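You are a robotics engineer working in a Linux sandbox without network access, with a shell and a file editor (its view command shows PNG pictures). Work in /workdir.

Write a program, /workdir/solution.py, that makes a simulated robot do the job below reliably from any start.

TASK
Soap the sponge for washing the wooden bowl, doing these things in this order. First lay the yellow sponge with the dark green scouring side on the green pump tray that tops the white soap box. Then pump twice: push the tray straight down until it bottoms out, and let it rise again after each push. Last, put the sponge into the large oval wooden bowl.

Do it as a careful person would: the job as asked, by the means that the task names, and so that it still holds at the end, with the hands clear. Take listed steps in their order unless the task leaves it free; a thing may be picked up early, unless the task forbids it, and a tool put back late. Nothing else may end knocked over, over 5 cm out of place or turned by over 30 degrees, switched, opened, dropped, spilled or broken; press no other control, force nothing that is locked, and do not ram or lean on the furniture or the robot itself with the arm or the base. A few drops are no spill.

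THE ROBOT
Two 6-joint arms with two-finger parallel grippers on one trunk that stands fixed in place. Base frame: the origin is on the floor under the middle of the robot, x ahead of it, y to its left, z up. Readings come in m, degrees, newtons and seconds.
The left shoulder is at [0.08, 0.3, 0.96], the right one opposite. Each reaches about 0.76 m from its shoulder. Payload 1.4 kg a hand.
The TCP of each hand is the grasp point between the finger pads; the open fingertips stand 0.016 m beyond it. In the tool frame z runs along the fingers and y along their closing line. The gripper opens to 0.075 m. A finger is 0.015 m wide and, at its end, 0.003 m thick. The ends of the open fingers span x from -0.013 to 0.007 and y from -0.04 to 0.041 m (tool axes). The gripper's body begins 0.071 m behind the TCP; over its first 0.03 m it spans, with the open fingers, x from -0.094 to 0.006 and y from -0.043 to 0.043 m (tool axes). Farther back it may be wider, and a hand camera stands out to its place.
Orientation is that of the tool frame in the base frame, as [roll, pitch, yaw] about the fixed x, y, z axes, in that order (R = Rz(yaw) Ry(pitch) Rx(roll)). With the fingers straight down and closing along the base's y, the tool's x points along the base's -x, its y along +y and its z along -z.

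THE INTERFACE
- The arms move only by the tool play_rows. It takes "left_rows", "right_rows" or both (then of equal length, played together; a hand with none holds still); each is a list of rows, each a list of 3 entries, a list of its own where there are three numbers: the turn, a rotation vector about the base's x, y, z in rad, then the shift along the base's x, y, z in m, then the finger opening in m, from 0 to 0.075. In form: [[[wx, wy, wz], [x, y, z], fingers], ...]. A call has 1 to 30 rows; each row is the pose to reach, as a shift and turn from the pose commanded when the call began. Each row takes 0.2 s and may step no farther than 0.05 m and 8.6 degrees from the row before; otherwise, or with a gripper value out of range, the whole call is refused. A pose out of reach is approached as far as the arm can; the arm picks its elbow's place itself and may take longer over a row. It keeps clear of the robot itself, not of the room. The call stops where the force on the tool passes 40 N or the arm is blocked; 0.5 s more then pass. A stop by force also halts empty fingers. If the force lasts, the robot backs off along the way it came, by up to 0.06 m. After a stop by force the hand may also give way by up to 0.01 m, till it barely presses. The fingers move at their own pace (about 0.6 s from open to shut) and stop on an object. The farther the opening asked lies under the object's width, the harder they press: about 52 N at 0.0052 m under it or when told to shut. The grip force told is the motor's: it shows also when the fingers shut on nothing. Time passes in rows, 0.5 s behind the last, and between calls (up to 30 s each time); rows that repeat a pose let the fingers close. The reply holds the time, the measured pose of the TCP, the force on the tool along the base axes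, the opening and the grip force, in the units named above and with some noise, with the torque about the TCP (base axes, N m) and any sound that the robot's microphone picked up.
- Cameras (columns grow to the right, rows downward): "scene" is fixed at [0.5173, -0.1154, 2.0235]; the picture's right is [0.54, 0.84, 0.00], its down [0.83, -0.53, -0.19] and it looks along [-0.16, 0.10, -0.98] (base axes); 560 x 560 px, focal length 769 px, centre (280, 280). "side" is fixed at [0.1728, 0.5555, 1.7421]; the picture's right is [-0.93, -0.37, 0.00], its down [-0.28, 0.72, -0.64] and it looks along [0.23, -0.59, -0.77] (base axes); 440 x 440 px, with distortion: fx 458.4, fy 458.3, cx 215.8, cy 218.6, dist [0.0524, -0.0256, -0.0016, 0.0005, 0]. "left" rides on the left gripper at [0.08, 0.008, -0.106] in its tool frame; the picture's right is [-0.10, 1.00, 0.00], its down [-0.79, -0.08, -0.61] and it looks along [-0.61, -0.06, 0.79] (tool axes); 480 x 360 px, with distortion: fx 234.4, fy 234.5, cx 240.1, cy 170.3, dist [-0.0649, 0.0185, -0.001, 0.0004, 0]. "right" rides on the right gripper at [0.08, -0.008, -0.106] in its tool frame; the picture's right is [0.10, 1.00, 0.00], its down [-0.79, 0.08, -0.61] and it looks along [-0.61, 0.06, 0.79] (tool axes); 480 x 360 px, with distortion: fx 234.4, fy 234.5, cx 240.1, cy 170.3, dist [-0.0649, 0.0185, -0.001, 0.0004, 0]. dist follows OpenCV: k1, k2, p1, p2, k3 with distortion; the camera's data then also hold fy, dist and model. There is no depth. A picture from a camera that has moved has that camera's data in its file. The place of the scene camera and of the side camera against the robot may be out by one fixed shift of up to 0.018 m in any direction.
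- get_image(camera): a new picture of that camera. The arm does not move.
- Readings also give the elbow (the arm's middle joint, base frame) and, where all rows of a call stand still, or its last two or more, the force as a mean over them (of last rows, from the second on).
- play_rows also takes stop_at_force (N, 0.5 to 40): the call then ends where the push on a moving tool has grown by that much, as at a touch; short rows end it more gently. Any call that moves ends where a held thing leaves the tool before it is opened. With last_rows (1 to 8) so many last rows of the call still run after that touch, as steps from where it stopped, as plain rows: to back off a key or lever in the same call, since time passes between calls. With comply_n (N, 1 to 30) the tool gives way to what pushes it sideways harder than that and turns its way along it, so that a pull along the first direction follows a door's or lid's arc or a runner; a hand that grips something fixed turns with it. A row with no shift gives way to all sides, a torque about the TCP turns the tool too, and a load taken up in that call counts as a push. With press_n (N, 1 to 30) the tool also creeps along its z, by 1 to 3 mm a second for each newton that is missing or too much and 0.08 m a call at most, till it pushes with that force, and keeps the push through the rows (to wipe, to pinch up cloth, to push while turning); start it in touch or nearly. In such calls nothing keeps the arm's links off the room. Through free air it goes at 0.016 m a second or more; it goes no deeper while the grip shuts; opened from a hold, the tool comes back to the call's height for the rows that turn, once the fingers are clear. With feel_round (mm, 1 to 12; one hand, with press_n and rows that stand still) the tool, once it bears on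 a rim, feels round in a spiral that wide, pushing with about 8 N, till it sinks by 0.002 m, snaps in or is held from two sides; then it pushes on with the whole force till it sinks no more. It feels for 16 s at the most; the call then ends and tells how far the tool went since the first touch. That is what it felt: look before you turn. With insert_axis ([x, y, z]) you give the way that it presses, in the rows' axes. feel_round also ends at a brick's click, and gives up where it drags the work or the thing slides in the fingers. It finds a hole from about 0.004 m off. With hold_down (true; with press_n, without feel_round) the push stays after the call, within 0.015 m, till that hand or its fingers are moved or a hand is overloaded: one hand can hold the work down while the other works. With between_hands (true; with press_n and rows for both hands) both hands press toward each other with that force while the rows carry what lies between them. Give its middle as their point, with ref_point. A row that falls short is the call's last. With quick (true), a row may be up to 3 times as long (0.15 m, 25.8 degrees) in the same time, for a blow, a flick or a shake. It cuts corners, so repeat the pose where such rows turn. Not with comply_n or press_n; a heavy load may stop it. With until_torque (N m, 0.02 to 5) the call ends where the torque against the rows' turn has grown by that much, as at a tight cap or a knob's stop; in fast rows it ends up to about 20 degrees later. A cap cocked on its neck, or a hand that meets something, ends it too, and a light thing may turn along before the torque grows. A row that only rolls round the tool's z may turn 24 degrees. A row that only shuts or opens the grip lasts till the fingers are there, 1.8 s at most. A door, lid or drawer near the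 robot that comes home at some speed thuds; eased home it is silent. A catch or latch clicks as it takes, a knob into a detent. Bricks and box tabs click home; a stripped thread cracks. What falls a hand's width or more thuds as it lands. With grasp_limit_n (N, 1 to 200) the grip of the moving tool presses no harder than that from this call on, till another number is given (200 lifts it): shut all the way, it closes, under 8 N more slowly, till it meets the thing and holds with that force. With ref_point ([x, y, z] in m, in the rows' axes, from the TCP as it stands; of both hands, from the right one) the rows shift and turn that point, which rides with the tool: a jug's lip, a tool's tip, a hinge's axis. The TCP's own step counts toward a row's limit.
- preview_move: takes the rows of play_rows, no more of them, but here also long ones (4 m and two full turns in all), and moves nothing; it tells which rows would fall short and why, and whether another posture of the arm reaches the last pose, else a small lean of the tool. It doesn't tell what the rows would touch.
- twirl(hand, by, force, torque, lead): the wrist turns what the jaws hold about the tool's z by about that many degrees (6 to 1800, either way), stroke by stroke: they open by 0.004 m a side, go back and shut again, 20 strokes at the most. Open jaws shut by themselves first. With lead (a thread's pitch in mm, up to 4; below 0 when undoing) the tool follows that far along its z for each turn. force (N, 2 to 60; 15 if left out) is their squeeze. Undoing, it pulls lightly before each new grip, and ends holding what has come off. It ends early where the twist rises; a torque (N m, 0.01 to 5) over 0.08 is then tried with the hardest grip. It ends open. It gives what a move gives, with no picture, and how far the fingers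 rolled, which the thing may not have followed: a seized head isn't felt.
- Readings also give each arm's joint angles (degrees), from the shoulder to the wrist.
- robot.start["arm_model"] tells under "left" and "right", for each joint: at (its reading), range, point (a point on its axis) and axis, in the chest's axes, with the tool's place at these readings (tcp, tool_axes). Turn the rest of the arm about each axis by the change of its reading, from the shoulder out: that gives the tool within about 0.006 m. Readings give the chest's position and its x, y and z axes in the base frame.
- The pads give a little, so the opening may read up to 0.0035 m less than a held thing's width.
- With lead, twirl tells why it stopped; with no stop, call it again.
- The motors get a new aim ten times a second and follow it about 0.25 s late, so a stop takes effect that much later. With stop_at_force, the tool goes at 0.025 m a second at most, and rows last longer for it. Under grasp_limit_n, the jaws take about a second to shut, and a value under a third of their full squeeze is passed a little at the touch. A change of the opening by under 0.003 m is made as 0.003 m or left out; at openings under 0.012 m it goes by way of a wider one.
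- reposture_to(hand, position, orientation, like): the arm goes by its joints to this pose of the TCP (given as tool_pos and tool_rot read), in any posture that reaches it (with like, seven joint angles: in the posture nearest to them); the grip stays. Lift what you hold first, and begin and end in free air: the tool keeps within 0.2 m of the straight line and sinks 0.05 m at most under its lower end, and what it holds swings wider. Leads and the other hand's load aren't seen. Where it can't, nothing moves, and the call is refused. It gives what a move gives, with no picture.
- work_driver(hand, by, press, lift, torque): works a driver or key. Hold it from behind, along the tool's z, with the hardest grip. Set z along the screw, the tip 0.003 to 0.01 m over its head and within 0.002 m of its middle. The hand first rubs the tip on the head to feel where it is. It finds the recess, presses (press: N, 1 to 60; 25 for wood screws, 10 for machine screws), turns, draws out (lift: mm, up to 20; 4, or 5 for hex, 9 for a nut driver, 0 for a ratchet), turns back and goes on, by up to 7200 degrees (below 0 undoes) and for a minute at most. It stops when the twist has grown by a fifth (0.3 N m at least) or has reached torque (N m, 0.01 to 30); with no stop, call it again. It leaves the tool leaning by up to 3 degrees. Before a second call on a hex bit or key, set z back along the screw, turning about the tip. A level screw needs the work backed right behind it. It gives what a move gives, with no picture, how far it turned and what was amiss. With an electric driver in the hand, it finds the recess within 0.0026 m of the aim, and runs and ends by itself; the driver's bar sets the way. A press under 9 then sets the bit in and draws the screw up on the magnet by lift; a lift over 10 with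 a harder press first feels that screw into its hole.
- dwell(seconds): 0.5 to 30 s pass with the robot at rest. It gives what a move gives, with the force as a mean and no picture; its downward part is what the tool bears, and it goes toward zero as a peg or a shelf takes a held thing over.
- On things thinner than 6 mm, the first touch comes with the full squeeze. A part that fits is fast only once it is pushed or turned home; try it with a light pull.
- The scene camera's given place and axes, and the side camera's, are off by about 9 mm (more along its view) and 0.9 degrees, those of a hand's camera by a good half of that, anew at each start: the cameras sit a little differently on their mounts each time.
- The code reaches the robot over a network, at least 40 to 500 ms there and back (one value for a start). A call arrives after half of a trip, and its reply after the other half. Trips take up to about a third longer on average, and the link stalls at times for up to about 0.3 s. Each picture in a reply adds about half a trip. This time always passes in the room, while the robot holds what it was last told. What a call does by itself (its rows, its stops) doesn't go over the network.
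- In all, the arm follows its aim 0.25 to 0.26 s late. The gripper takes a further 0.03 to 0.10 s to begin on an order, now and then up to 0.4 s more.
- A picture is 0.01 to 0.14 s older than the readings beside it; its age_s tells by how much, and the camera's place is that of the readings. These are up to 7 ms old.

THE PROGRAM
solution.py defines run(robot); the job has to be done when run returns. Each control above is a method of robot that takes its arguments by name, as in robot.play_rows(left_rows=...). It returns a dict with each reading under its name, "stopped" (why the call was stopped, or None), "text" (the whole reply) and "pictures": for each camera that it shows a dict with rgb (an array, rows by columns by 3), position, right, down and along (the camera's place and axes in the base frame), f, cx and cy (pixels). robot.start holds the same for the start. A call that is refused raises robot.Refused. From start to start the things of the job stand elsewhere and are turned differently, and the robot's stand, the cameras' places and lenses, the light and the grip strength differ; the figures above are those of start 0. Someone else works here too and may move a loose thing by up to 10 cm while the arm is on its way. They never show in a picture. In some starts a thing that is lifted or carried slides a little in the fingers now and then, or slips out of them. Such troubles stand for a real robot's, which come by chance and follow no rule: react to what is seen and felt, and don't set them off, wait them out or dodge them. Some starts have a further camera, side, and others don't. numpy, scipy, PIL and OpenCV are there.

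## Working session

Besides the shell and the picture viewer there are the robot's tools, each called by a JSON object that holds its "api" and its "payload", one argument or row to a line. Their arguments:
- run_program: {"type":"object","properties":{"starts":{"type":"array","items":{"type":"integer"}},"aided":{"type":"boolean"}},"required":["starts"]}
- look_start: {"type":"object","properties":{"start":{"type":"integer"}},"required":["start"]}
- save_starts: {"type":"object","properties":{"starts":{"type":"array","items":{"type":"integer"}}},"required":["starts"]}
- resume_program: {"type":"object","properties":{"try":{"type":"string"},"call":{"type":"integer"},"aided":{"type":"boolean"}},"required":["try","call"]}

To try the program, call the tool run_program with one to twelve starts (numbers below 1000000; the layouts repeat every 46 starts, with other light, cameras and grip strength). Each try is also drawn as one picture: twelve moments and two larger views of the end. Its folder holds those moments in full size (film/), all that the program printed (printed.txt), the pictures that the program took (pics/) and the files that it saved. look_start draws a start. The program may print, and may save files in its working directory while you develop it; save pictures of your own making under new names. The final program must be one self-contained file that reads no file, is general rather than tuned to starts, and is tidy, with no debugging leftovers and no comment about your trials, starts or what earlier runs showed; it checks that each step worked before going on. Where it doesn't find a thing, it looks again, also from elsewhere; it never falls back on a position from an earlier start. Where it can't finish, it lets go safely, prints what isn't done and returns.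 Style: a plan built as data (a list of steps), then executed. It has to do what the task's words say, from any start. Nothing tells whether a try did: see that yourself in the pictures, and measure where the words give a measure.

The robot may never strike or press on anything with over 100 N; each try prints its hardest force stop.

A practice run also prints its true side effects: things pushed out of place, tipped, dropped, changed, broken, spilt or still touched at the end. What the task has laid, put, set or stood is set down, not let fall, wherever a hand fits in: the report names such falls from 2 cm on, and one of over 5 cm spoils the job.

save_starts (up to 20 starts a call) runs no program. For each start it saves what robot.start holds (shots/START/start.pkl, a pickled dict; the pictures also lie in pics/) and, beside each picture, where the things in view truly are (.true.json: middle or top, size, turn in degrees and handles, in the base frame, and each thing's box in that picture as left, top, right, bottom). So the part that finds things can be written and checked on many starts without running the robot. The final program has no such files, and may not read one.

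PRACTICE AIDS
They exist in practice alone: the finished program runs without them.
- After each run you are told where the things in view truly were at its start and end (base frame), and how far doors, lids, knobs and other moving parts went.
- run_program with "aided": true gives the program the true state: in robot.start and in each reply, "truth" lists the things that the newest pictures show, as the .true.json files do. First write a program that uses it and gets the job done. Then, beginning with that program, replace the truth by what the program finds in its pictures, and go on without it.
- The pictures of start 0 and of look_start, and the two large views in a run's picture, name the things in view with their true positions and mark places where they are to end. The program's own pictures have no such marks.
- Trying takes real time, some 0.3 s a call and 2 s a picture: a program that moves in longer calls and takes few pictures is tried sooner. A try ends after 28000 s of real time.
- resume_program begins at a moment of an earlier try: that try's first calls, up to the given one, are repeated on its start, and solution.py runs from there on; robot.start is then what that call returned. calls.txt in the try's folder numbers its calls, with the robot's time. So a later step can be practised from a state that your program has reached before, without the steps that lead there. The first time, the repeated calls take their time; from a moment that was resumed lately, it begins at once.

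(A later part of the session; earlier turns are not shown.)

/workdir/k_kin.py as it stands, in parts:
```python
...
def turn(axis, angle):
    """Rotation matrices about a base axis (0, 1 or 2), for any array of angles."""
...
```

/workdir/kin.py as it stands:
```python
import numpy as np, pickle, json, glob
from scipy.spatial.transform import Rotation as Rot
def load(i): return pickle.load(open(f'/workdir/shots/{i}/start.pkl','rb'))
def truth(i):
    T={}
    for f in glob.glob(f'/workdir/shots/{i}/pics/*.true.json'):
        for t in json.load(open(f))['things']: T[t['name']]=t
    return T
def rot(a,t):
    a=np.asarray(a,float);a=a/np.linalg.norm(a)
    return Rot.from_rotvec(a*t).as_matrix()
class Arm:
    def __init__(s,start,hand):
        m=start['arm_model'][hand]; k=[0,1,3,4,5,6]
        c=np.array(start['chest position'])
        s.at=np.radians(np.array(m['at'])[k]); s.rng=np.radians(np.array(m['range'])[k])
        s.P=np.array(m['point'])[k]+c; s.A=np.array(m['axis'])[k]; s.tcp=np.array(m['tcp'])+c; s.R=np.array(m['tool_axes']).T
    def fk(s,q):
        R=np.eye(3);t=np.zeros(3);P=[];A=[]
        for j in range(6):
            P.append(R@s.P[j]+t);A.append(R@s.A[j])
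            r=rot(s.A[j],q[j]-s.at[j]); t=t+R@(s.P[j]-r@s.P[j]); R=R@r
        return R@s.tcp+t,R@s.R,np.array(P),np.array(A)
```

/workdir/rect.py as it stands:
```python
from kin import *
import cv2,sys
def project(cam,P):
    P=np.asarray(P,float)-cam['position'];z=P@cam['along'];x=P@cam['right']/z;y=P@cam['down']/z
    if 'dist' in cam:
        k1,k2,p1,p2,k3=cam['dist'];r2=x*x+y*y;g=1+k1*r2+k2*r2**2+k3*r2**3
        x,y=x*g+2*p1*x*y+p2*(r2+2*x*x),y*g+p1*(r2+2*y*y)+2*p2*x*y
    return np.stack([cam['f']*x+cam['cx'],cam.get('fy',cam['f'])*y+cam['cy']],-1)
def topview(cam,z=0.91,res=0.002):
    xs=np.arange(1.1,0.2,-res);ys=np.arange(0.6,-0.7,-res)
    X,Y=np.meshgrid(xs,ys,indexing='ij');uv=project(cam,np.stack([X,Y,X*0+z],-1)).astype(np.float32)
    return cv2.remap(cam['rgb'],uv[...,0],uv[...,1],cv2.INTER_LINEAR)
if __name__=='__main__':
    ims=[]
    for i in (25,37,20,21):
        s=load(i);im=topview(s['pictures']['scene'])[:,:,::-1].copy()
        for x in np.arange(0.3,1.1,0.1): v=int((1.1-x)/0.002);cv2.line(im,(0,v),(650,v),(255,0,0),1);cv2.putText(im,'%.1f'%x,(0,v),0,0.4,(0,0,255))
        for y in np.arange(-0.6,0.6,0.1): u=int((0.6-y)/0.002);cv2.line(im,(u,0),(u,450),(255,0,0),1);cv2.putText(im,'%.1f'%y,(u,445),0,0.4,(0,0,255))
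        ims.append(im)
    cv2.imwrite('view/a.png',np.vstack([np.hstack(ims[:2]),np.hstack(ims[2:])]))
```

{"api": "run_program", "payload": {
  "starts": [0,46],
  "aided": true
}}

```text
start 0: the program ran to its end; ended at 168 s after 99 calls; force stops 0; side effects: washing sponge is still touched; picture: runs/006_start0/film.png
truly, at the start (base frame, m): sponge middle [0.41, -0.054, 0.926]; washing-up soap caddy middle [0.418, 0.106, 0.93], turned -104.0 degrees; soap caddy tray middle [0.418, 0.106, 0.954], slid to -0.0 (shut 0.0, open 0.008); wooden dough bowl middle [0.746, -0.178, 0.962], turned -3.0 degrees; linen top drawer middle [0.603, -0.106, 0.755], slid to 0.0 (shut 0.0, open 0.43); sink cupboard right door middle [0.409, 0.351, 0.512], turned to 0.0 degrees (shut 0.0, open 105.0)
truly, at the end (base frame, m): sponge middle [0.408, -0.062, 1.001]; washing-up soap caddy middle [0.418, 0.106, 0.93], turned -104.0 degrees; soap caddy tray middle [0.418, 0.106, 0.954], slid to -0.0 (shut 0.0, open 0.008); wooden dough bowl middle [0.746, -0.178, 0.962], turned -3.0 degrees; linen top drawer middle [0.603, -0.106, 0.755], slid to 0.0 (shut 0.0, open 0.43); sink cupboard right door middle [0.409, 0.351, 0.512], turned to 0.0 degrees (shut 0.0, open 105.0); terracotta bowl middle [0.784, 0.11, 0.953], turned -90.0 degrees
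truly, parts that move: soap caddy tray slides from 0 (shut) to 8 (open) mm: -0 at the start, -0 to -0 on the way, -0 at the end; linen top drawer slides from 0 (shut) to 430 (open) mm: 0 at the start, 0 to 0 on the way, 0 at the end; sink cupboard right door turns from 0 (shut) to 105 (open) degrees: 0 at the start, 0 to 0 on the way, 0 at the end
ne []
dz t 90.5 p [0.5815, -0.0016, 0.9799] [179.8, 54.2, -150.3] F [5.7, 2.7, 1.1] gap 0.0291 13.1 stop None []
dz t 93.7 p [0.5805, -0.0016, 0.9917] [179.8, 53.9, -150.3] F [-2.1, -1.1, -1.6] gap 0.0291 13.0 stop None []
dz t 96.9 p [0.5802, -0.0012, 1.0162] [179.8, 54.4, -150.2] F [-3.2, -2.5, -2.7] gap 0.0291 12.6 stop None []
go t 100.5 p [0.4949, -0.0484, 1.0181] [179.9, 54.2, -150.2] F [6.7, 3.8, 1.7] gap 0.0291 12.9 stop None []
dz t 103.7 p [0.4945, -0.0487, 1.0024] [179.9, 54.6, -150.2] F [3.8, 2.5, 1.5] gap 0.0291 12.8 stop None []
dz t 106.9 p [0.4933, -0.0491, 0.9867] [179.8, 55.3, -150.2] F [0.1, 0.9, 3.0] gap 0.0291 13.1 stop None []
dz t 110.0 p [0.4922, -0.0497, 0.9944] [179.9, 54.2, -150.2] F [-0.3, 0.3, -3.3] gap 0.0291 12.8 stop None []
dz t 113.3 p [0.4928, -0.0492, 1.0137] [179.9, 54.2, -150.1] F [0.2, 0.1, -3.0] gap 0.0291 13.0 stop None []
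go t 116.7 p [0.4079, -0.0581, 1.0277] [179.6, 45.8, -145.7] F [6.7, 3.5, 2.2] gap 0.0291 12.7 stop None []
dz t 119.8 p [0.405, -0.0596, 1.0077] [179.6, 45.2, -145.6] F [3.9, 1.4, 3.0] gap 0.0291 13.1 stop None []
dz t 123.0 p [0.4047, -0.0596, 0.9918] [179.6, 45.6, -145.6] F [1.7, 1.8, 1.6] gap 0.0291 13.1 stop None []
dz t 126.3 p [0.4037, -0.0608, 1.0024] [179.6, 44.9, -145.6] F [0.8, 1.2, -2.4] gap 0.0291 13.1 stop None []
dz t 129.5 p [0.4041, -0.0603, 1.0222] [179.6, 45.0, -145.6] F [0.8, 0.3, -1.9] gap 0.0291 12.8 stop None []
go t 134.4 p [0.4032, -0.0581, 1.0286] [162.2, 11.7, 153.9] F [-1.5, -1.5, -2.0] gap 0.0291 12.8 stop None []
dz t 137.5 p [0.4038, -0.0576, 1.0063] [162.8, 11.2, 153.9] F [4.9, 4.6, 2.3] gap 0.0291 13.0 stop None []
dz t 140.7 p [0.4039, -0.0585, 0.9837] [163.2, 11.0, 153.9] F [4.6, 3.2, 1.6] gap 0.0291 13.1 stop None []
dz t 143.9 p [0.4024, -0.0587, 1.0016] [163.0, 11.1, 153.9] F [-1.4, -1.1, -3.0] gap 0.0291 13.2 stop None []
dz t 147.0 p [0.4021, -0.0591, 1.0274] [162.3, 11.5, 153.7] F [-6.3, -3.5, -3.6] gap 0.0291 12.7 stop None []
go t 153.4 p [0.4064, -0.057, 1.0155] [-163.4, 9.4, -84.5] F [5.7, 3.8, 2.9] gap 0.0291 12.7 stop None []
dz t 156.7 p [0.4064, -0.0571, 0.9969] [-163.3, 9.4, -84.4] F [6.8, 4.2, 2.6] gap 0.0291 12.5 stop None []
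dz t 159.8 p [0.4052, -0.0574, 0.9767] [-163.4, 9.3, -84.4] F [4.2, 2.9, 1.4] gap 0.0291 12.5 stop None []
dz t 163.1 p [0.4046, -0.0588, 0.993] [-163.5, 9.2, -84.4] F [-3.0, -3.0, -4.3] gap 0.0291 12.3 stop None []
dz t 166.3 p [0.4046, -0.0584, 1.0187] [-162.8, 9.7, -84.2] F [-5.1, -4.4, -4.0] gap 0.0291 12.8 stop None []

start 46: the program ran to its end; ended at 149 s after 99 calls; force stops 0; side effects: washing sponge is still touched; picture: runs/006_start46/film.png
truly, at the start (base frame, m): sponge middle [0.41, -0.054, 0.926]; washing-up soap caddy middle [0.418, 0.106, 0.93], turned -104.0 degrees; soap caddy tray middle [0.418, 0.106, 0.954], slid to -0.0 (shut 0.0, open 0.008); wooden dough bowl middle [0.746, -0.178, 0.962], turned -3.0 degrees; linen top drawer middle [0.603, -0.106, 0.755], slid to 0.0 (shut 0.0, open 0.43); sink cupboard right door middle [0.409, 0.351, 0.512], turned to 0.0 degrees (shut 0.0, open 105.0)
truly, at the end (base frame, m): sponge middle [0.408, -0.062, 1.002]; washing-up soap caddy middle [0.418, 0.106, 0.93], turned -104.0 degrees; soap caddy tray middle [0.418, 0.106, 0.954], slid to -0.0 (shut 0.0, open 0.008); wooden dough bowl middle [0.746, -0.178, 0.962], turned -3.0 degrees; linen top drawer middle [0.603, -0.106, 0.755], slid to 0.0 (shut 0.0, open 0.43); sink cupboard right door middle [0.409, 0.351, 0.512], turned to 0.0 degrees (shut 0.0, open 105.0); terracotta bowl middle [0.784, 0.11, 0.953], turned -90.0 degrees
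truly, parts that move: soap caddy tray slides from 0 (shut) to 8 (open) mm: -0 at the start, -0 to -0 on the way, -0 at the end; linen top drawer slides from 0 (shut) to 430 (open) mm: 0 at the start, 0 to 0 on the way, 0 at the end; sink cupboard right door turns from 0 (shut) to 105 (open) degrees: 0 at the start, 0 to 0 on the way, 0 at the end
 None []
dz t 80.1 p [0.5789, 0.0011, 0.9823] [-179.7, 54.8, -149.7] F [1.6, 1.0, 2.2] gap 0.0285 14.0 stop None []
dz t 82.9 p [0.5789, 0.0004, 0.9966] [-179.8, 54.6, -149.8] F [-6.2, -3.2, -3.1] gap 0.0285 13.1 stop None []
dz t 85.7 p [0.5785, -0.0003, 1.017] [-179.8, 54.7, -149.8] F [-5.1, -1.5, -2.0] gap 0.0285 13.6 stop None []
go t 88.8 p [0.4949, -0.0492, 1.0137] [179.8, 53.8, -150.2] F [7.0, 5.1, 1.6] gap 0.0285 13.7 stop None []
dz t 91.6 p [0.4943, -0.0496, 0.9991] [179.8, 54.2, -150.2] F [4.1, 1.8, 1.6] gap 0.0285 13.3 stop None []
dz t 94.3 p [0.4937, -0.0498, 0.9852] [179.8, 55.0, -150.2] F [0.5, 0.6, 2.0] gap 0.0285 13.3 stop None []
dz t 97.1 p [0.4925, -0.0498, 0.9933] [179.8, 54.0, -150.2] F [-1.6, -1.6, -4.2] gap 0.0285 13.4 stop None []
dz t 99.9 p [0.4936, -0.0502, 1.0082] [179.8, 53.6, -150.2] F [-1.4, -0.1, -3.4] gap 0.0285 13.4 stop None []
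go t 103.1 p [0.4078, -0.0573, 1.0309] [179.6, 46.2, -145.6] F [5.7, 2.7, 1.0] gap 0.0285 13.5 stop None []
dz t 105.9 p [0.4048, -0.0586, 1.0089] [179.6, 45.5, -145.5] F [4.2, 1.6, 1.0] gap 0.0285 13.6 stop None []
dz t 108.9 p [0.4043, -0.0586, 0.9923] [179.6, 45.9, -145.5] F [2.3, 0.7, 2.7] gap 0.0285 13.7 stop None []
dz t 111.6 p [0.4043, -0.0591, 1.0041] [179.6, 45.4, -145.5] F [-0.3, -0.5, -2.4] gap 0.0285 13.0 stop None []
dz t 114.4 p [0.4047, -0.0594, 1.023] [179.5, 45.3, -145.6] F [0.4, -0.5, -2.1] gap 0.0285 13.3 stop None []
go t 118.9 p [0.4038, -0.0602, 1.0302] [162.3, 11.5, 153.8] F [0.9, 2.4, 1.2] gap 0.0285 13.3 stop None []
dz t 121.8 p [0.4037, -0.0595, 1.0041] [163.1, 10.9, 153.8] F [2.5, 2.1, 1.5] gap 0.0285 13.5 stop None []
dz t 124.6 p [0.4032, -0.0591, 0.9841] [163.2, 10.9, 153.8] F [5.1, 2.7, 1.7] gap 0.0285 13.4 stop None []
dz t 127.4 p [0.4038, -0.0601, 1.0043] [162.8, 11.1, 153.6] F [2.3, 2.4, -0.1] gap 0.0285 13.5 stop None []
dz t 130.3 p [0.4034, -0.0598, 1.0293] [162.2, 11.5, 153.5] F [-8.1, -3.6, -5.4] gap 0.0285 13.2 stop None []
go t 136.4 p [0.4047, -0.0586, 1.0142] [-163.2, 9.2, -84.5] F [-1.9, -0.9, -1.8] gap 0.0285 13.3 stop None []
dz t 139.2 p [0.4043, -0.0581, 0.9949] [-163.2, 9.1, -84.4] F [6.5, 5.6, 3.0] gap 0.0285 13.9 stop None []
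dz t 141.9 p [0.4043, -0.0578, 0.974] [-163.3, 9.1, -84.4] F [4.3, 3.2, 1.7] gap 0.0285 13.4 stop None []
dz t 144.8 p [0.404, -0.0582, 0.9917] [-163.3, 9.1, -84.3] F [-0.9, -2.0, -2.9] gap 0.0285 13.3 stop None []
dz t 147.6 p [0.4046, -0.0577, 1.0188] [-162.4, 9.7, -84.2] F [0.7, 1.2, -0.9] gap 0.0285 13.5 stop None []
```

```bash
cd /workdir; cat > an1.py <<'E'
import pickle,numpy as np,sys
from scipy.spatial.transform import Rotation as Rot
np.set_printoptions(precision=1,suppress=True,linewidth=200)
out=[]
for run in sys.argv[1:]:
  L=pickle.load(open(f'runs/{run}/log.pkl','rb'));o=[];off=None
  for k,(tag,r) in enumerate(L):
    if not tag.startswith('dwell'):continue
    T={t['name']:t for t in r['truth']};T0={t['name']:t for t in L[k-1][1]['truth']}
    p=np.array(r['right_tool_pos']);R=Rot.from_euler('xyz',r['right_tool_rot'],degrees=True).as_matrix();c=np.array(T['sponge']['centre'])
    if tag=='dwell lift': off=R.T@(c-p)
    if off is None: print('grip',1000*(c-p));continue
    p0=np.array(L[k-1][1]['right_tool_pos']);c0=np.array(T0['sponge']['centre'])
    j=np.array(r['right_joint angles'])[[1,3,4]]
    o.append(f"{tag[6:]:9s}{j.round()} err {1000*(c-p-R@off)} drift {1000*(p-p0)[2]:.1f} {1000*(c-c0)[2]:.0f}")
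  out.append(o)
for a in zip(*out): print(' | '.join(x.ljust(75) if i==0 else x[x.index('err'):] for i,x in enumerate(a)))
E
python3 an1.py 006_start0 006_start46
```

```text
grip [-1.1  0.4 -9.4]
grip [ -1.4  -1.  -10. ]
lift     [27. 62. 77.] err [ 0. -0.  0.] drift 0.2 0                        | err [-0. -0. -0.] drift 0.2 0
go       [21. 71. 68.] err [10.3 -4.9 -3.3] drift 0.0 0                     | err [ 9.3 -5.  -3.8] drift 0.2 0
dz -0.02 [21. 76. 64.] err [10.1 -4.9 -3.1] drift -0.1 0                    | err [ 9.9 -5.7 -4.5] drift 0.0 0
dz -0.02 [20. 82. 60.] err [10.8 -4.9 -3. ] drift 0.0 0                     | err [ 9.7 -5.5 -3.9] drift -0.2 0
dz 0.02  [20. 77. 64.] err [10.7 -5.  -2.9] drift 0.5 1                     | err [ 9.5 -5.4 -3.9] drift 0.2 0
dz 0.02  [20. 71. 68.] err [10.  -4.8 -3.1] drift 0.1 0                     | err [ 9.2 -5.5 -3.9] drift -0.1 0
go       [30. 60. 60.] err [ 8.6 -4.  -4.5] drift 0.1 0                     | err [ 8.5 -4.4 -5.1] drift 0.7 0
dz -0.02 [30. 66. 55.] err [ 8.8 -3.7 -5.3] drift -0.3 -1                   | err [ 8.7 -4.5 -5.3] drift 0.0 0
dz -0.02 [30. 71. 51.] err [ 9.1 -4.4 -5.5] drift 0.0 0                     | err [ 8.2 -4.9 -5.6] drift -0.2 0
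dz 0.02  [30. 66. 55.] err [ 9.4 -4.5 -4.7] drift 0.3 0                     | err [ 8.3 -4.9 -5.7] drift 0.2 0
dz 0.02  [30. 60. 60.] err [ 9.2 -4.8 -4. ] drift 0.2 0                     | err [ 8.5 -3.5 -5.1] drift 0.1 0
go       [40. 44. 61.] err [ 8.4 -3.  -5.4] drift 0.9 0                     | err [ 8.5 -3.9 -6.1] drift -0.5 0
dz -0.02 [40. 52. 55.] err [ 8.3 -4.1 -6.7] drift -0.1 0                    | err [ 8.4 -5.1 -6.7] drift -0.2 0
dz -0.02 [39. 58. 50.] err [ 8.5 -3.8 -5.7] drift -0.4 0                    | err [ 9.1 -5.5 -6.9] drift -0.2 0
dz 0.02  [39. 50. 55.] err [ 8.9 -4.  -5.2] drift -0.2 -1                   | err [ 8.4 -4.5 -6.7] drift -0.2 -1
dz 0.02  [41. 43. 61.] err [ 8.8 -4.4 -5.3] drift 0.3 0                     | err [ 8.7 -4.2 -6.3] drift -0.1 0
go       [37. 58. 43.] err [ 8.7 -3.8 -7.2] drift 0.2 0                     | err [ 7.7 -4.7 -8.2] drift -0.2 0
dz -0.02 [36. 63. 38.] err [ 8.  -4.1 -7.2] drift 0.0 0                     | err [ 8.4 -4.9 -7.8] drift 0.0 0
dz -0.02 [36. 69. 32.] err [ 8.2 -3.7 -7.4] drift 0.2 0                     | err [ 8.1 -4.7 -8.2] drift 0.2 0
dz 0.02  [36. 64. 36.] err [ 9.1 -3.1 -7.2] drift 0.0 0                     | err [ 8.3 -4.9 -7.3] drift 0.2 1
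dz 0.02  [35. 59. 41.] err [ 8.6 -3.9 -5.9] drift 2.5 3                     | err [ 8.5 -4.4 -7.2] drift 0.2 0
go       [37. 60. 28.] err [ 9.3 -3.4 -7.2] drift -0.3 0                    | err [ 8.  -3.4 -8.7] drift -0.1 -1
dz -0.02 [37. 65. 23.] err [ 8.5 -4.  -8.1] drift -0.3 0                    | err [ 8.1 -3.6 -8.2] drift -0.4 0
dz -0.02 [37. 70. 19.] err [ 9.2 -4.3 -7.7] drift -0.4 0                    | err [ 8.9 -3.9 -8.6] drift -0.2 0
dz 0.02  [37. 67. 22.] err [ 8.9 -3.9 -7.9] drift 0.1 1                     | err [ 8.8 -3.1 -8.4] drift 0.3 0
dz 0.02  [37. 62. 27.] err [ 9.2 -4.4 -7.5] drift 0.1 1                     | err [ 8.3 -3.5 -8.6] drift 0.1 0
go       [14. 95. 17.] err [ 9.5 -4.  -7.1] drift -0.2 0                    | err [ 8.5 -2.9 -8.1] drift -1.0 -1
dz -0.02 [14. 99. 13.] err [ 8.9 -3.9 -7.4] drift -0.2 -1                   | err [ 8.8 -4.5 -7.9] drift -0.7 -1
dz -0.02 [ 14. 103.   8.] err [ 9.1 -4.5 -6.8] drift -0.1 0                 | err [ 8.2 -3.9 -7.5] drift -0.2 0
dz 0.02  [ 14. 101.  12.] err [ 9.1 -3.9 -6.8] drift 0.2 1                  | err [ 9.1 -3.6 -7.7] drift -0.1 0
dz 0.02  [13. 97. 16.] err [ 9.5 -4.6 -7.5] drift 0.6 1                     | err [ 8.3 -3.5 -7.8] drift 0.2 1
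go       [  2. 101.  31.] err [10.3 -4.9 -6.1] drift -0.2 0                 | err [ 9.8 -6.  -6.8] drift -0.1 0
dz -0.02 [  2. 105.  28.] err [10.2 -5.2 -6.2] drift 0.0 0                  | err [ 8.9 -5.5 -6.7] drift -0.1 0
dz -0.02 [  2. 109.  23.] err [ 9.4 -4.8 -5.6] drift -0.8 -1                | err [ 9.2 -5.2 -6.2] drift 0.0 0
dz 0.02  [  2. 106.  27.] err [ 9.5 -5.  -6.1] drift 0.2 0                  | err [ 9.3 -6.  -7.1] drift 0.1 0
dz 0.02  [  2. 102.  31.] err [ 9.2 -4.6 -5.9] drift 0.2 0                  | err [ 8.9 -4.7 -7. ] drift 0.1 0
go       [20. 72. 67.] err [  9.4 -13.5  -6.2] drift 0.0 0                  | err [  8.6 -12.5  -6.2] drift -0.1 0
dz -0.02 [20. 77. 63.] err [ 10.1 -13.9  -5.7] drift -0.2 0                 | err [  9.1 -13.3  -6.1] drift -0.1 0
dz -0.02 [20. 82. 58.] err [ 10.  -13.1  -6.3] drift 0.0 0                  | err [  8.5 -14.6  -6.1] drift -0.1 0
dz 0.02  [19. 78. 62.] err [ 10.4 -13.8  -6.4] drift 0.2 0                  | err [  8.9 -13.   -6.5] drift 0.1 0
dz 0.02  [19. 73. 67.] err [  9.7 -13.7  -5.1] drift 0.1 0                  | err [  9.1 -13.4  -5.6] drift 0.2 0
go       [22. 71. 68.] err [ 1.6 -0.  -6.4] drift -0.1 0                    | err [ 0.9 -0.5 -6.6] drift 0.1 0
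dz -0.02 [22. 76. 63.] err [ 1.5  0.2 -6.5] drift -0.4 0                    | err [ 1.1 -0.7 -7.1] drift -0.1 0
dz -0.02 [21. 82. 58.] err [ 0.7 -0.4 -6.7] drift 0.0 0                     | err [ 1.2 -1.1 -7.2] drift -0.1 0
dz 0.02  [21. 78. 62.] err [ 1.3  0.7 -7.3] drift 0.3 0                     | err [ 1.4 -0.8 -7.3] drift 0.3 0
dz 0.02  [21. 72. 67.] err [ 0.9  0.7 -6.9] drift 0.2 0                     | err [ 1.4 -0.2 -6.2] drift 0.1 1
```

```bash
cd /workdir; cat > cols.py <<'E'
from kin import *
from rect import project
import cv2
np.set_printoptions(precision=2,suppress=True,linewidth=200)
S={}
def samp(im,uv,r=2):
    u,v=np.round(uv).astype(int)
    if u<r or v<r or u>=im.shape[1]-r or v>=im.shape[0]-r: return None
    return np.median(im[v-r:v+r+1,u-r:u+r+1].reshape(-1,3),0)
for i in range(60):
    s=load(i);T=truth(i)
    for c in ('scene','side'):
        cam=s['pictures'][c];hsv=cv2.cvtColor(cv2.GaussianBlur(cam['rgb'],(0,0),1),cv2.COLOR_RGB2HSV_FULL).astype(float)*[360/256,1/255,1/255]
        sp=np.array(T['sponge']['centre']);tr=np.array(T['soap caddy tray']['centre']);b=np.array(T['wooden dough bowl']['centre'])
        d=T.get('linen top drawer')
        P={'sponge':sp+[0,0,.016],'tray':tr+[0.01,0.01,.004],'bowl':b+[-0.05,0,0.02]}
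        if d: P['terra']=np.array([d['centre'][0]+0.16,d['centre'][1]+0.216,0.97]);P['counter']=np.array([d['centre'][0]-0.15,d['centre'][1]-0.08,0.91])
        for k,p in P.items():
            x=samp(hsv,project(cam,p))
            if x is not None: S.setdefault((k,c),[]).append(x)
for k,v in sorted(S.items()):
    v=np.array(v);print(k,len(v),*[np.percentile(v[:,j],[0,5,25,50,75,95,100]) for j in range(3)])
import pickle
L=pickle.load(open('runs/005_start0/log.pkl','rb'))
pics=[r['pictures']['right']['rgb'] for t,r in L if 'right' in r.get('pictures',{})]
ims=[]
for im in (pics[5],pics[-1],load(14)['pictures']['side']['rgb'][80:440]):
    hsv=cv2.cvtColor(cv2.GaussianBlur(im,(0,0),1),cv2.COLOR_RGB2HSV_FULL)
    h=hsv[...,0]*(360/256)
    ims.append(np.vstack([cv2.applyColorMap(np.clip(h*255/170,0,255).astype(np.uint8),cv2.COLORMAP_TURBO)[:300],cv2.applyColorMap(hsv[...,1],cv2.COLORMAP_TURBO)[:300]]))
cv2.imwrite('view/a.png',np.hstack(ims))
E
python3 cols.py
```

```text
('bowl', 'scene') 59 [18.28 29.53 32.34 32.34 33.75 36.56 36.56] [0.12 0.19 0.73 0.77 0.81 0.86 0.88] [0.52 0.59 0.63 0.69 0.77 0.85 0.99]
('bowl', 'side') 59 [ 4.22 30.8  32.34 32.34 33.75 35.16 39.38] [0.11 0.6  0.7  0.75 0.8  0.86 0.92] [0.37 0.59 0.66 0.75 0.82 0.9  1.  ]
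('counter', 'scene') 56 [22.5  26.37 30.94 32.34 35.16 48.87 99.84] [0.02 0.09 0.14 0.17 0.21 0.25 0.3 ] [0.62 0.66 0.72 0.76 0.83 0.91 1.  ]
('counter', 'side') 56 [ 0.   22.15 29.53 33.75 36.56 42.54 46.41] [0.   0.09 0.15 0.17 0.21 0.34 0.76] [0.07 0.53 0.74 0.81 0.88 0.97 1.  ]
('sponge', 'scene') 60 [ 33.75 110.95 116.72 120.94 123.75 128.04 132.19] [0.22 0.65 0.74 0.77 0.81 0.85 0.88] [0.22 0.23 0.26 0.28 0.31 0.35 0.77]
('sponge', 'side') 60 [ 45.    97.8  110.74 113.91 119.53 126.56 132.19] [0.15 0.47 0.6  0.67 0.72 0.77 0.8 ] [0.13 0.25 0.29 0.31 0.35 0.44 0.71]
('terra', 'scene') 54 [ 18.28  19.69  22.5   26.72  34.8  124.8  140.62] [0.05 0.16 0.24 0.37 0.78 0.94 0.98] [0.45 0.5  0.61 0.69 0.83 0.9  0.97]
('terra', 'side') 51 [  0.    18.28  20.39  25.31  33.05  37.27 351.56] [0.   0.15 0.27 0.36 0.8  0.96 0.99] [0.46 0.51 0.64 0.73 0.92 1.   1.  ]
('tray', 'scene') 60 [ 53.44 113.84 120.94 125.16 130.78 135.07 149.06] [0.23 0.33 0.36 0.37 0.39 0.42 0.47] [0.51 0.54 0.6  0.65 0.7  0.75 0.78]
('tray', 'side') 60 [102.66 108.21 119.53 125.16 127.97 133.73 142.03] [0.3  0.31 0.35 0.36 0.39 0.41 0.43] [0.51 0.56 0.66 0.69 0.75 0.84 1.  ]
```

View /workdir/view/a.png

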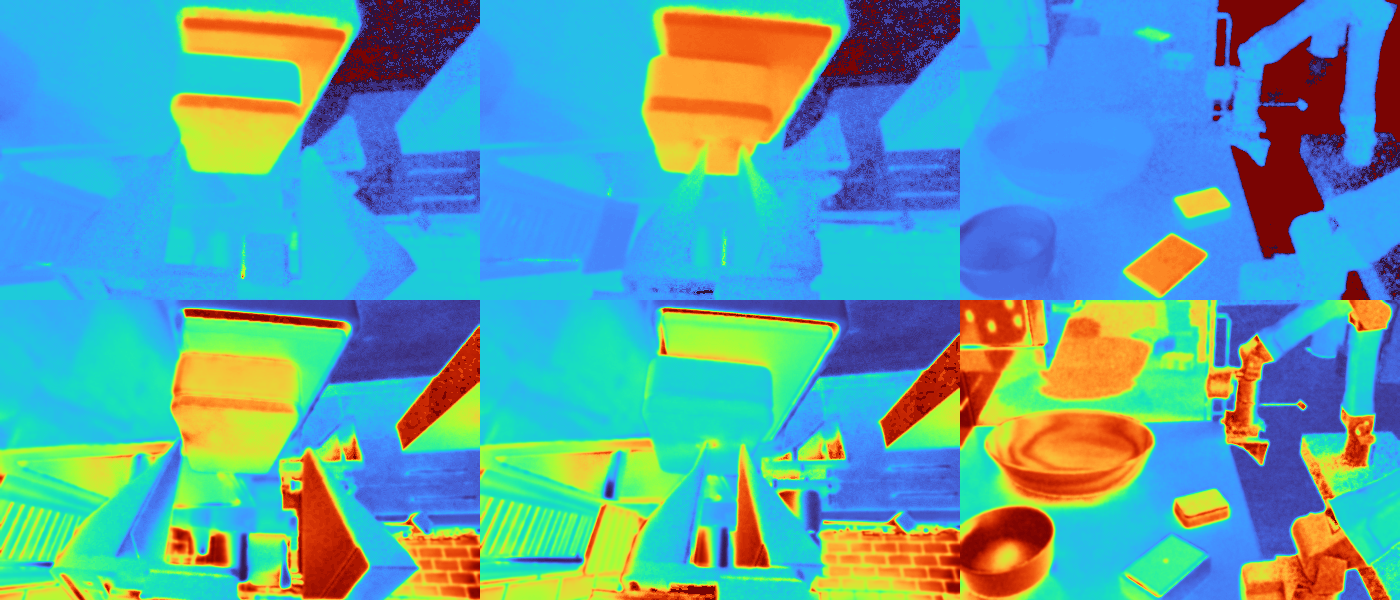

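```bash
cd /workdir; cat > shape.py <<'E'
from kin import *
from rect import project
import cv2
from scipy.optimize import least_squares
np.set_printoptions(precision=4,suppress=True,linewidth=200)
def rays(cam,uv):
    K=np.array([[cam['f'],0,cam['cx']],[0,cam.get('fy',cam['f']),cam['cy']],[0,0,1]])
    xy=cv2.undistortPoints(np.asarray(uv,np.float64).reshape(-1,1,2),K,np.asarray(cam.get('dist',np.zeros(5)))).reshape(-1,2)
    return xy
def hsv(cam): return cv2.cvtColor(cv2.GaussianBlur(cam['rgb'].astype(np.float32)/255,(0,0),0.8),cv2.COLOR_RGB2HSV)
out=[];rad=[]
for i in range(60):
    s=load(i);T=truth(i);cam=s['pictures']['scene']
    if cam['along'][2]>-0.95: continue
    rgb=cam['rgb'].astype(np.float32);g=rgb[...,1]-rgb[...,0]
    o=[]
    for nm,z in (('soap caddy tray',0.958),('sponge',0.942)):
        c=np.array(T[nm]['centre']);c[2]=z;uv=project(cam,c).round().astype(int)
        ref=np.median(g[uv[1]-8:uv[1]+8,uv[0]-8:uv[0]+8])
        big=cv2.resize(g,None,fx=4,fy=4,interpolation=cv2.INTER_CUBIC)
        n,lab=cv2.connectedComponents((big>ref*(0.5 if nm!='sponge' else 0.3)).astype(np.uint8));m=(lab==lab[uv[1]*4+12,uv[0]*4+12]).astype(np.uint8)
        ct=max(cv2.findContours(m,cv2.RETR_EXTERNAL,cv2.CHAIN_APPROX_NONE)[0],key=len)[:,0]/4-0.375
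        xy=rays(cam,ct);d=xy[:,:1]*cam['right']+xy[:,1:]*cam['down']+cam['along'];P=cam['position']+d*((z-cam['position'][2])/d[:,2:])
        (cx,cy),(a,b),ang=cv2.minAreaRect((P[:,:2]*1000).astype(np.float32))
        o+=[max(a,b),min(a,b),cx-1000*c[0],cy-1000*c[1]]
    out.append(o)
out=np.array(out);print(len(out),np.median(out,0),out.std(0),np.abs(out).max(0));print((out[:,2:4]-out[:,6:8]).std(0))
ims=[]
for i,c in ((14,'side'),(5,'side'),(4,'side'),(25,'scene'),(43,'scene'),(30,'scene')):
    cam=load(i)['pictures'][c];b=truth(i)['wooden dough bowl'];uv=project(cam,b['centre']);r=0.2*cam['f']/np.linalg.norm(cam['position']-b['centre'])
    M=np.array([[r/200,0,uv[0]-r],[0,r/200,uv[1]-r*0.8]]);ims.append(cv2.warpAffine(cam['rgb'][...,::-1],M,(400,320),flags=cv2.WARP_INVERSE_MAP|cv2.INTER_CUBIC))
cv2.imwrite('view/a.png',np.vstack([np.hstack(ims[:3]),np.hstack(ims[3:])]))
E
python3 shape.py
```

```text
50 [117.8218  78.0091  -2.3288  -2.1231  93.993   64.1542  -0.6478  -1.3034] [  1.3308   0.9652  13.9041  13.5557 127.9243 122.132   24.62    13.9382] [ 120.8873   80.0142   37.0579   30.1757 1007.856   936.4441  148.2905   30.3148]
[16.3808  5.5138]
```

View /workdir/view/a.png

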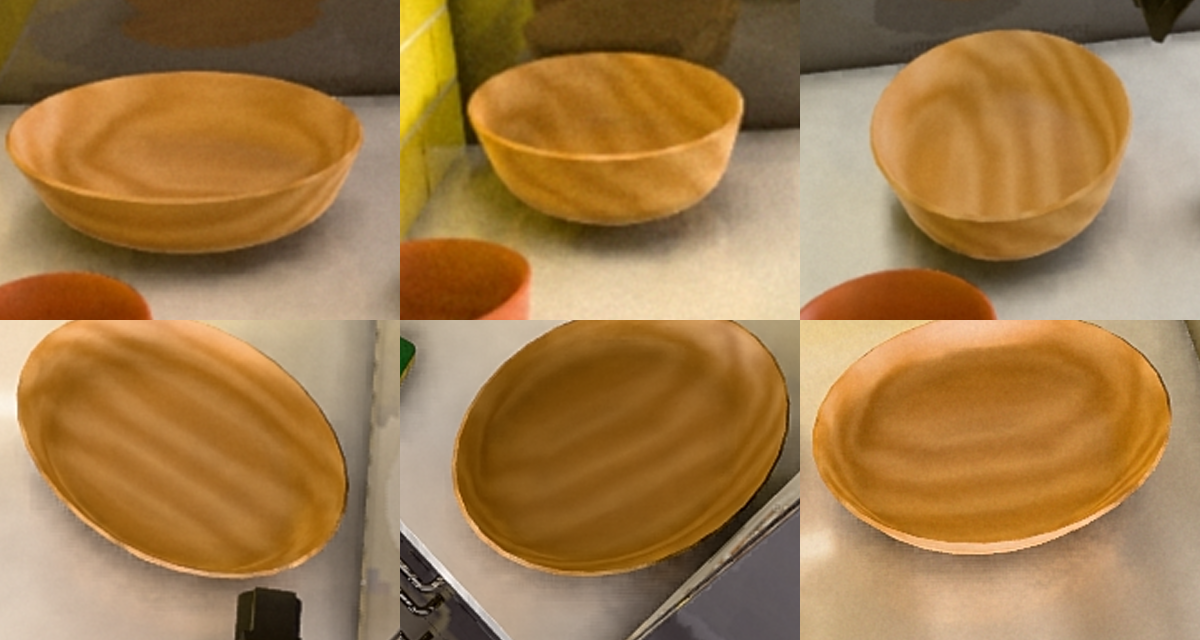

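```bash
cd /workdir; cat > k_view.py <<'E'
# ---------------------------------------------------------------- pictures
def spin_of(vec):
    return Rotation.from_rotvec(vec).as_matrix()


class View:
    """A picture with its camera. Pixels are 'flat' once the lens distortion is taken out."""

    def __init__(self, picture):
        self.pos = np.array(picture["position"], float)
        axes = np.array([picture["right"], picture["down"], picture["along"]], float)
        u, _, vt = np.linalg.svd(axes)
        self.axes = u @ vt
        self.focal = np.array([picture["f"], picture.get("fy", picture["f"])], float)
        self.centre = np.array([picture["cx"], picture["cy"]], float)
        self.dist = np.array(picture.get("dist", np.zeros(5)), float)
        self.rgb = cv2.GaussianBlur(np.asarray(picture["rgb"], np.float32) / 255, (0, 0), 0.8)
        self.hue, self.sat, self.val = np.moveaxis(cv2.cvtColor(self.rgb, cv2.COLOR_RGB2HSV), -1, 0)

    def project_flat(self, points):
        local = (points - self.pos) @ self.axes.T
        return local[..., :2] / np.maximum(local[..., 2:], 0.02) * self.focal + self.centre

    def project(self, points):
        x, y = np.moveaxis(np.clip((self.project_flat(points) - self.centre) / self.focal, -2, 2), -1, 0)
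        k1, k2, p1, p2, k3 = self.dist
        r2 = x * x + y * y
        gain = 1 + r2 * (k1 + r2 * (k2 + r2 * k3)) if self.dist.any() else 1.0
        bent = [x * gain + 2 * p1 * x * y + p2 * (r2 + 2 * x * x), y * gain + p1 * (r2 + 2 * y * y) + 2 * p2 * x * y]
        return np.stack(bent, -1) * self.focal + self.centre

    def flatten(self, pixels):
        matrix = np.array([[self.focal[0], 0, self.centre[0]], [0, self.focal[1], self.centre[1]], [0, 0, 1]])
        pixels = np.asarray(pixels, float).reshape(-1, 1, 2)
        return cv2.undistortPoints(pixels, matrix, self.dist, P=matrix).reshape(-1, 2)

    def on_level(self, pixels, height):
        """Where the rays through these pixels meet a level plane."""
        xy = (self.flatten(pixels) - self.centre) / self.focal
        rays = np.column_stack([xy, np.ones(len(xy))]) @ self.axes
        return self.pos + rays * ((height - self.pos[2]) / np.minimum(rays[:, 2:], -0.05))

    def sample(self, image, pixels):
        pixels = np.asarray(pixels, np.float32)
        return cv2.remap(image, pixels[..., 0], pixels[..., 1], cv2.INTER_LINEAR, borderMode=cv2.BORDER_REPLICATE)

    def silhouette(self, points):
        mask = np.zeros(self.val.shape, np.uint8)
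        hull = cv2.convexHull(self.project_flat(points).astype(np.float32), returnPoints=False)[:, 0]
        ring = points[hull]
        steps = np.linspace(0, 1, 4, endpoint=False)[:, None]
        dense = (ring[:, None] + (np.roll(ring, -1, 0) - ring)[:, None] * steps).reshape(-1, 3)
        cv2.fillPoly(mask, [np.round(self.project(dense) * 8).astype(np.int32)], 1, shift=3)
        return mask > 0


def outside_by(hull_points, pixels):
    """Signed distance of pixels from the convex hull of hull_points."""
    ring = hull_points[cv2.convexHull(hull_points.astype(np.float32), returnPoints=False)[:, 0]]
    edges = np.roll(ring, -1, 0) - ring
    normals = edges[:, ::-1] * [1, -1] / np.maximum(np.linalg.norm(edges, axis=1, keepdims=True), 1e-9)
    return (pixels @ normals.T - np.sum(ring * normals, 1)).max(1)


def outline(view, blob, hidden, most=160):
    """Flat pixels on a blob's true edge, leaving out the picture's border and what borders on hidden pixels."""
    contour = max(cv2.findContours(blob.astype(np.uint8), cv2.RETR_EXTERNAL, cv2.CHAIN_APPROX_NONE)[0], key=len)
    contour = contour[:, 0].astype(float)
    along = np.roll(contour, -4, 0) - np.roll(contour, 4, 0)
    normal = along[:, ::-1] * [-1, 1] / np.maximum(np.linalg.norm(along, axis=1, keepdims=True), 1e-9)
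    steps = np.arange(-3, 3.6, 0.5)
    colours = view.sample(view.rgb, contour[:, None] + normal[:, None] * steps[:, None])
    slope = np.linalg.norm(np.diff(colours, axis=1), axis=2) ** 3 + 1e-12
    edge = contour + normal * (slope @ (steps[:-1] + 0.25) / slope.sum(1))[:, None]
    keep = np.all((contour > 2) & (contour < np.array(blob.shape[::-1]) - 3), 1)
    keep &= view.sample(hidden.astype(np.float32), (contour + 3 * normal)[None])[0] < 0.5
    edge = edge[keep]
    return view.flatten(edge[:: max(1, len(edge) // most)]) if len(edge) else edge
E
cat > head.py <<'E'
import cv2
import numpy as np
from scipy import ndimage
from scipy.optimize import least_squares
from scipy.spatial.transform import Rotation

E
cat > bowlfit.py <<'E'
from kin import load,truth
for f in ('head.py','k_kin.py','k_view.py'): exec(open(f).read())
np.set_printoptions(precision=4,suppress=True,linewidth=200)
Z=np.array([0,0.008,0.02,0.035,0.055,0.08,0.104]);a=np.linspace(0,2*np.pi,48,endpoint=False)
def model(sc,top):
    return np.concatenate([np.stack([0.17*s*np.cos(a),0.1165*s*np.sin(a),a*0+z],1) for s,z in zip(sc,list(Z[:-1])+[top])])
data=[]
for i in range(60):
    s=load(i);b=truth(i)['wooden dough bowl']
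    for c in ('side','scene'):
        v=View(s['pictures'][c]);m=(v.hue>25)&(v.hue<42)&(v.sat>0.55)&(v.val>0.42)
        lab,n=ndimage.label(ndimage.binary_opening(m,iterations=2));uv=v.project(np.array(b['centre'])+[-0.03,0,0.03]).round().astype(int)
        if not(0<=uv[0]<m.shape[1] and 0<=uv[1]<m.shape[0]) or lab[uv[1],uv[0]]==0: continue
        blob=lab==lab[uv[1],uv[0]];R=turn(2,np.radians(b['yaw']));c0=np.array(b['centre'])*[1,1,0]+[0,0,0.91]
        e=outline(v,blob,m&False,80)
        M=model([.4,.55,.7,.8,.88,.95,1],0.104)
        f=lambda x:outside_by(v.project_flat(M@R.T+c0+x),e)
        r=least_squares(lambda x:np.r_[f(x),x/0.01],np.zeros(3),loss='soft_l1')
        if np.percentile(np.abs(f(r.x)),95)<3 and len(e)>60: data.append((v,e,R,c0,r.x))
print(len(data))
X=np.array([d[4] for d in data]);sh=np.array([.4,.55,.7,.8,.88,.95,1,0.104])
for it in range(6):
    def res(p,k,x): 
        v,e,R,c0,_=data[k];return outside_by(v.project_flat(model(p[:7],p[7])@R.T+c0+x),e)
    sh=least_squares(lambda p:np.concatenate([res(p,k,X[k]) for k in range(len(data))]+[(p-sh)*20]),sh,loss='soft_l1',diff_step=1e-3).x
    for k in range(len(data)): X[k]=least_squares(lambda x:np.r_[res(sh,k,x),x/0.004],X[k],loss='soft_l1').x
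    print(sh,np.sqrt(np.mean(np.concatenate([res(sh,k,X[k]) for k in range(len(data))])**2)),X.mean(0))
E
python3 bowlfit.py
```

```text
19
[0.4    0.5264 0.6973 0.8112 0.872  0.9351 0.9978 0.1045] 1.0453257203052477 [-0.0041  0.0073  0.0065]
[0.4    0.5241 0.695  0.8148 0.8731 0.9351 0.9988 0.1047] 1.0422089623071338 [-0.0034  0.0062  0.0055]
[0.4    0.5241 0.6951 0.8165 0.8742 0.9351 1.     0.1048] 1.0421805353116727 [-0.0028  0.0054  0.0046]
[0.4    0.5241 0.696  0.8175 0.8751 0.9351 1.0011 0.1048] 1.0425620761659742 [-0.0023  0.0047  0.0039]
[0.4    0.5241 0.6967 0.8183 0.8759 0.9351 1.002  0.1049] 1.0429770071992859 [-0.002   0.0041  0.0033]
[0.4    0.5241 0.6974 0.819  0.8765 0.9351 1.0027 0.1049] 1.0433790765484894 [-0.0017  0.0037  0.0029]
```

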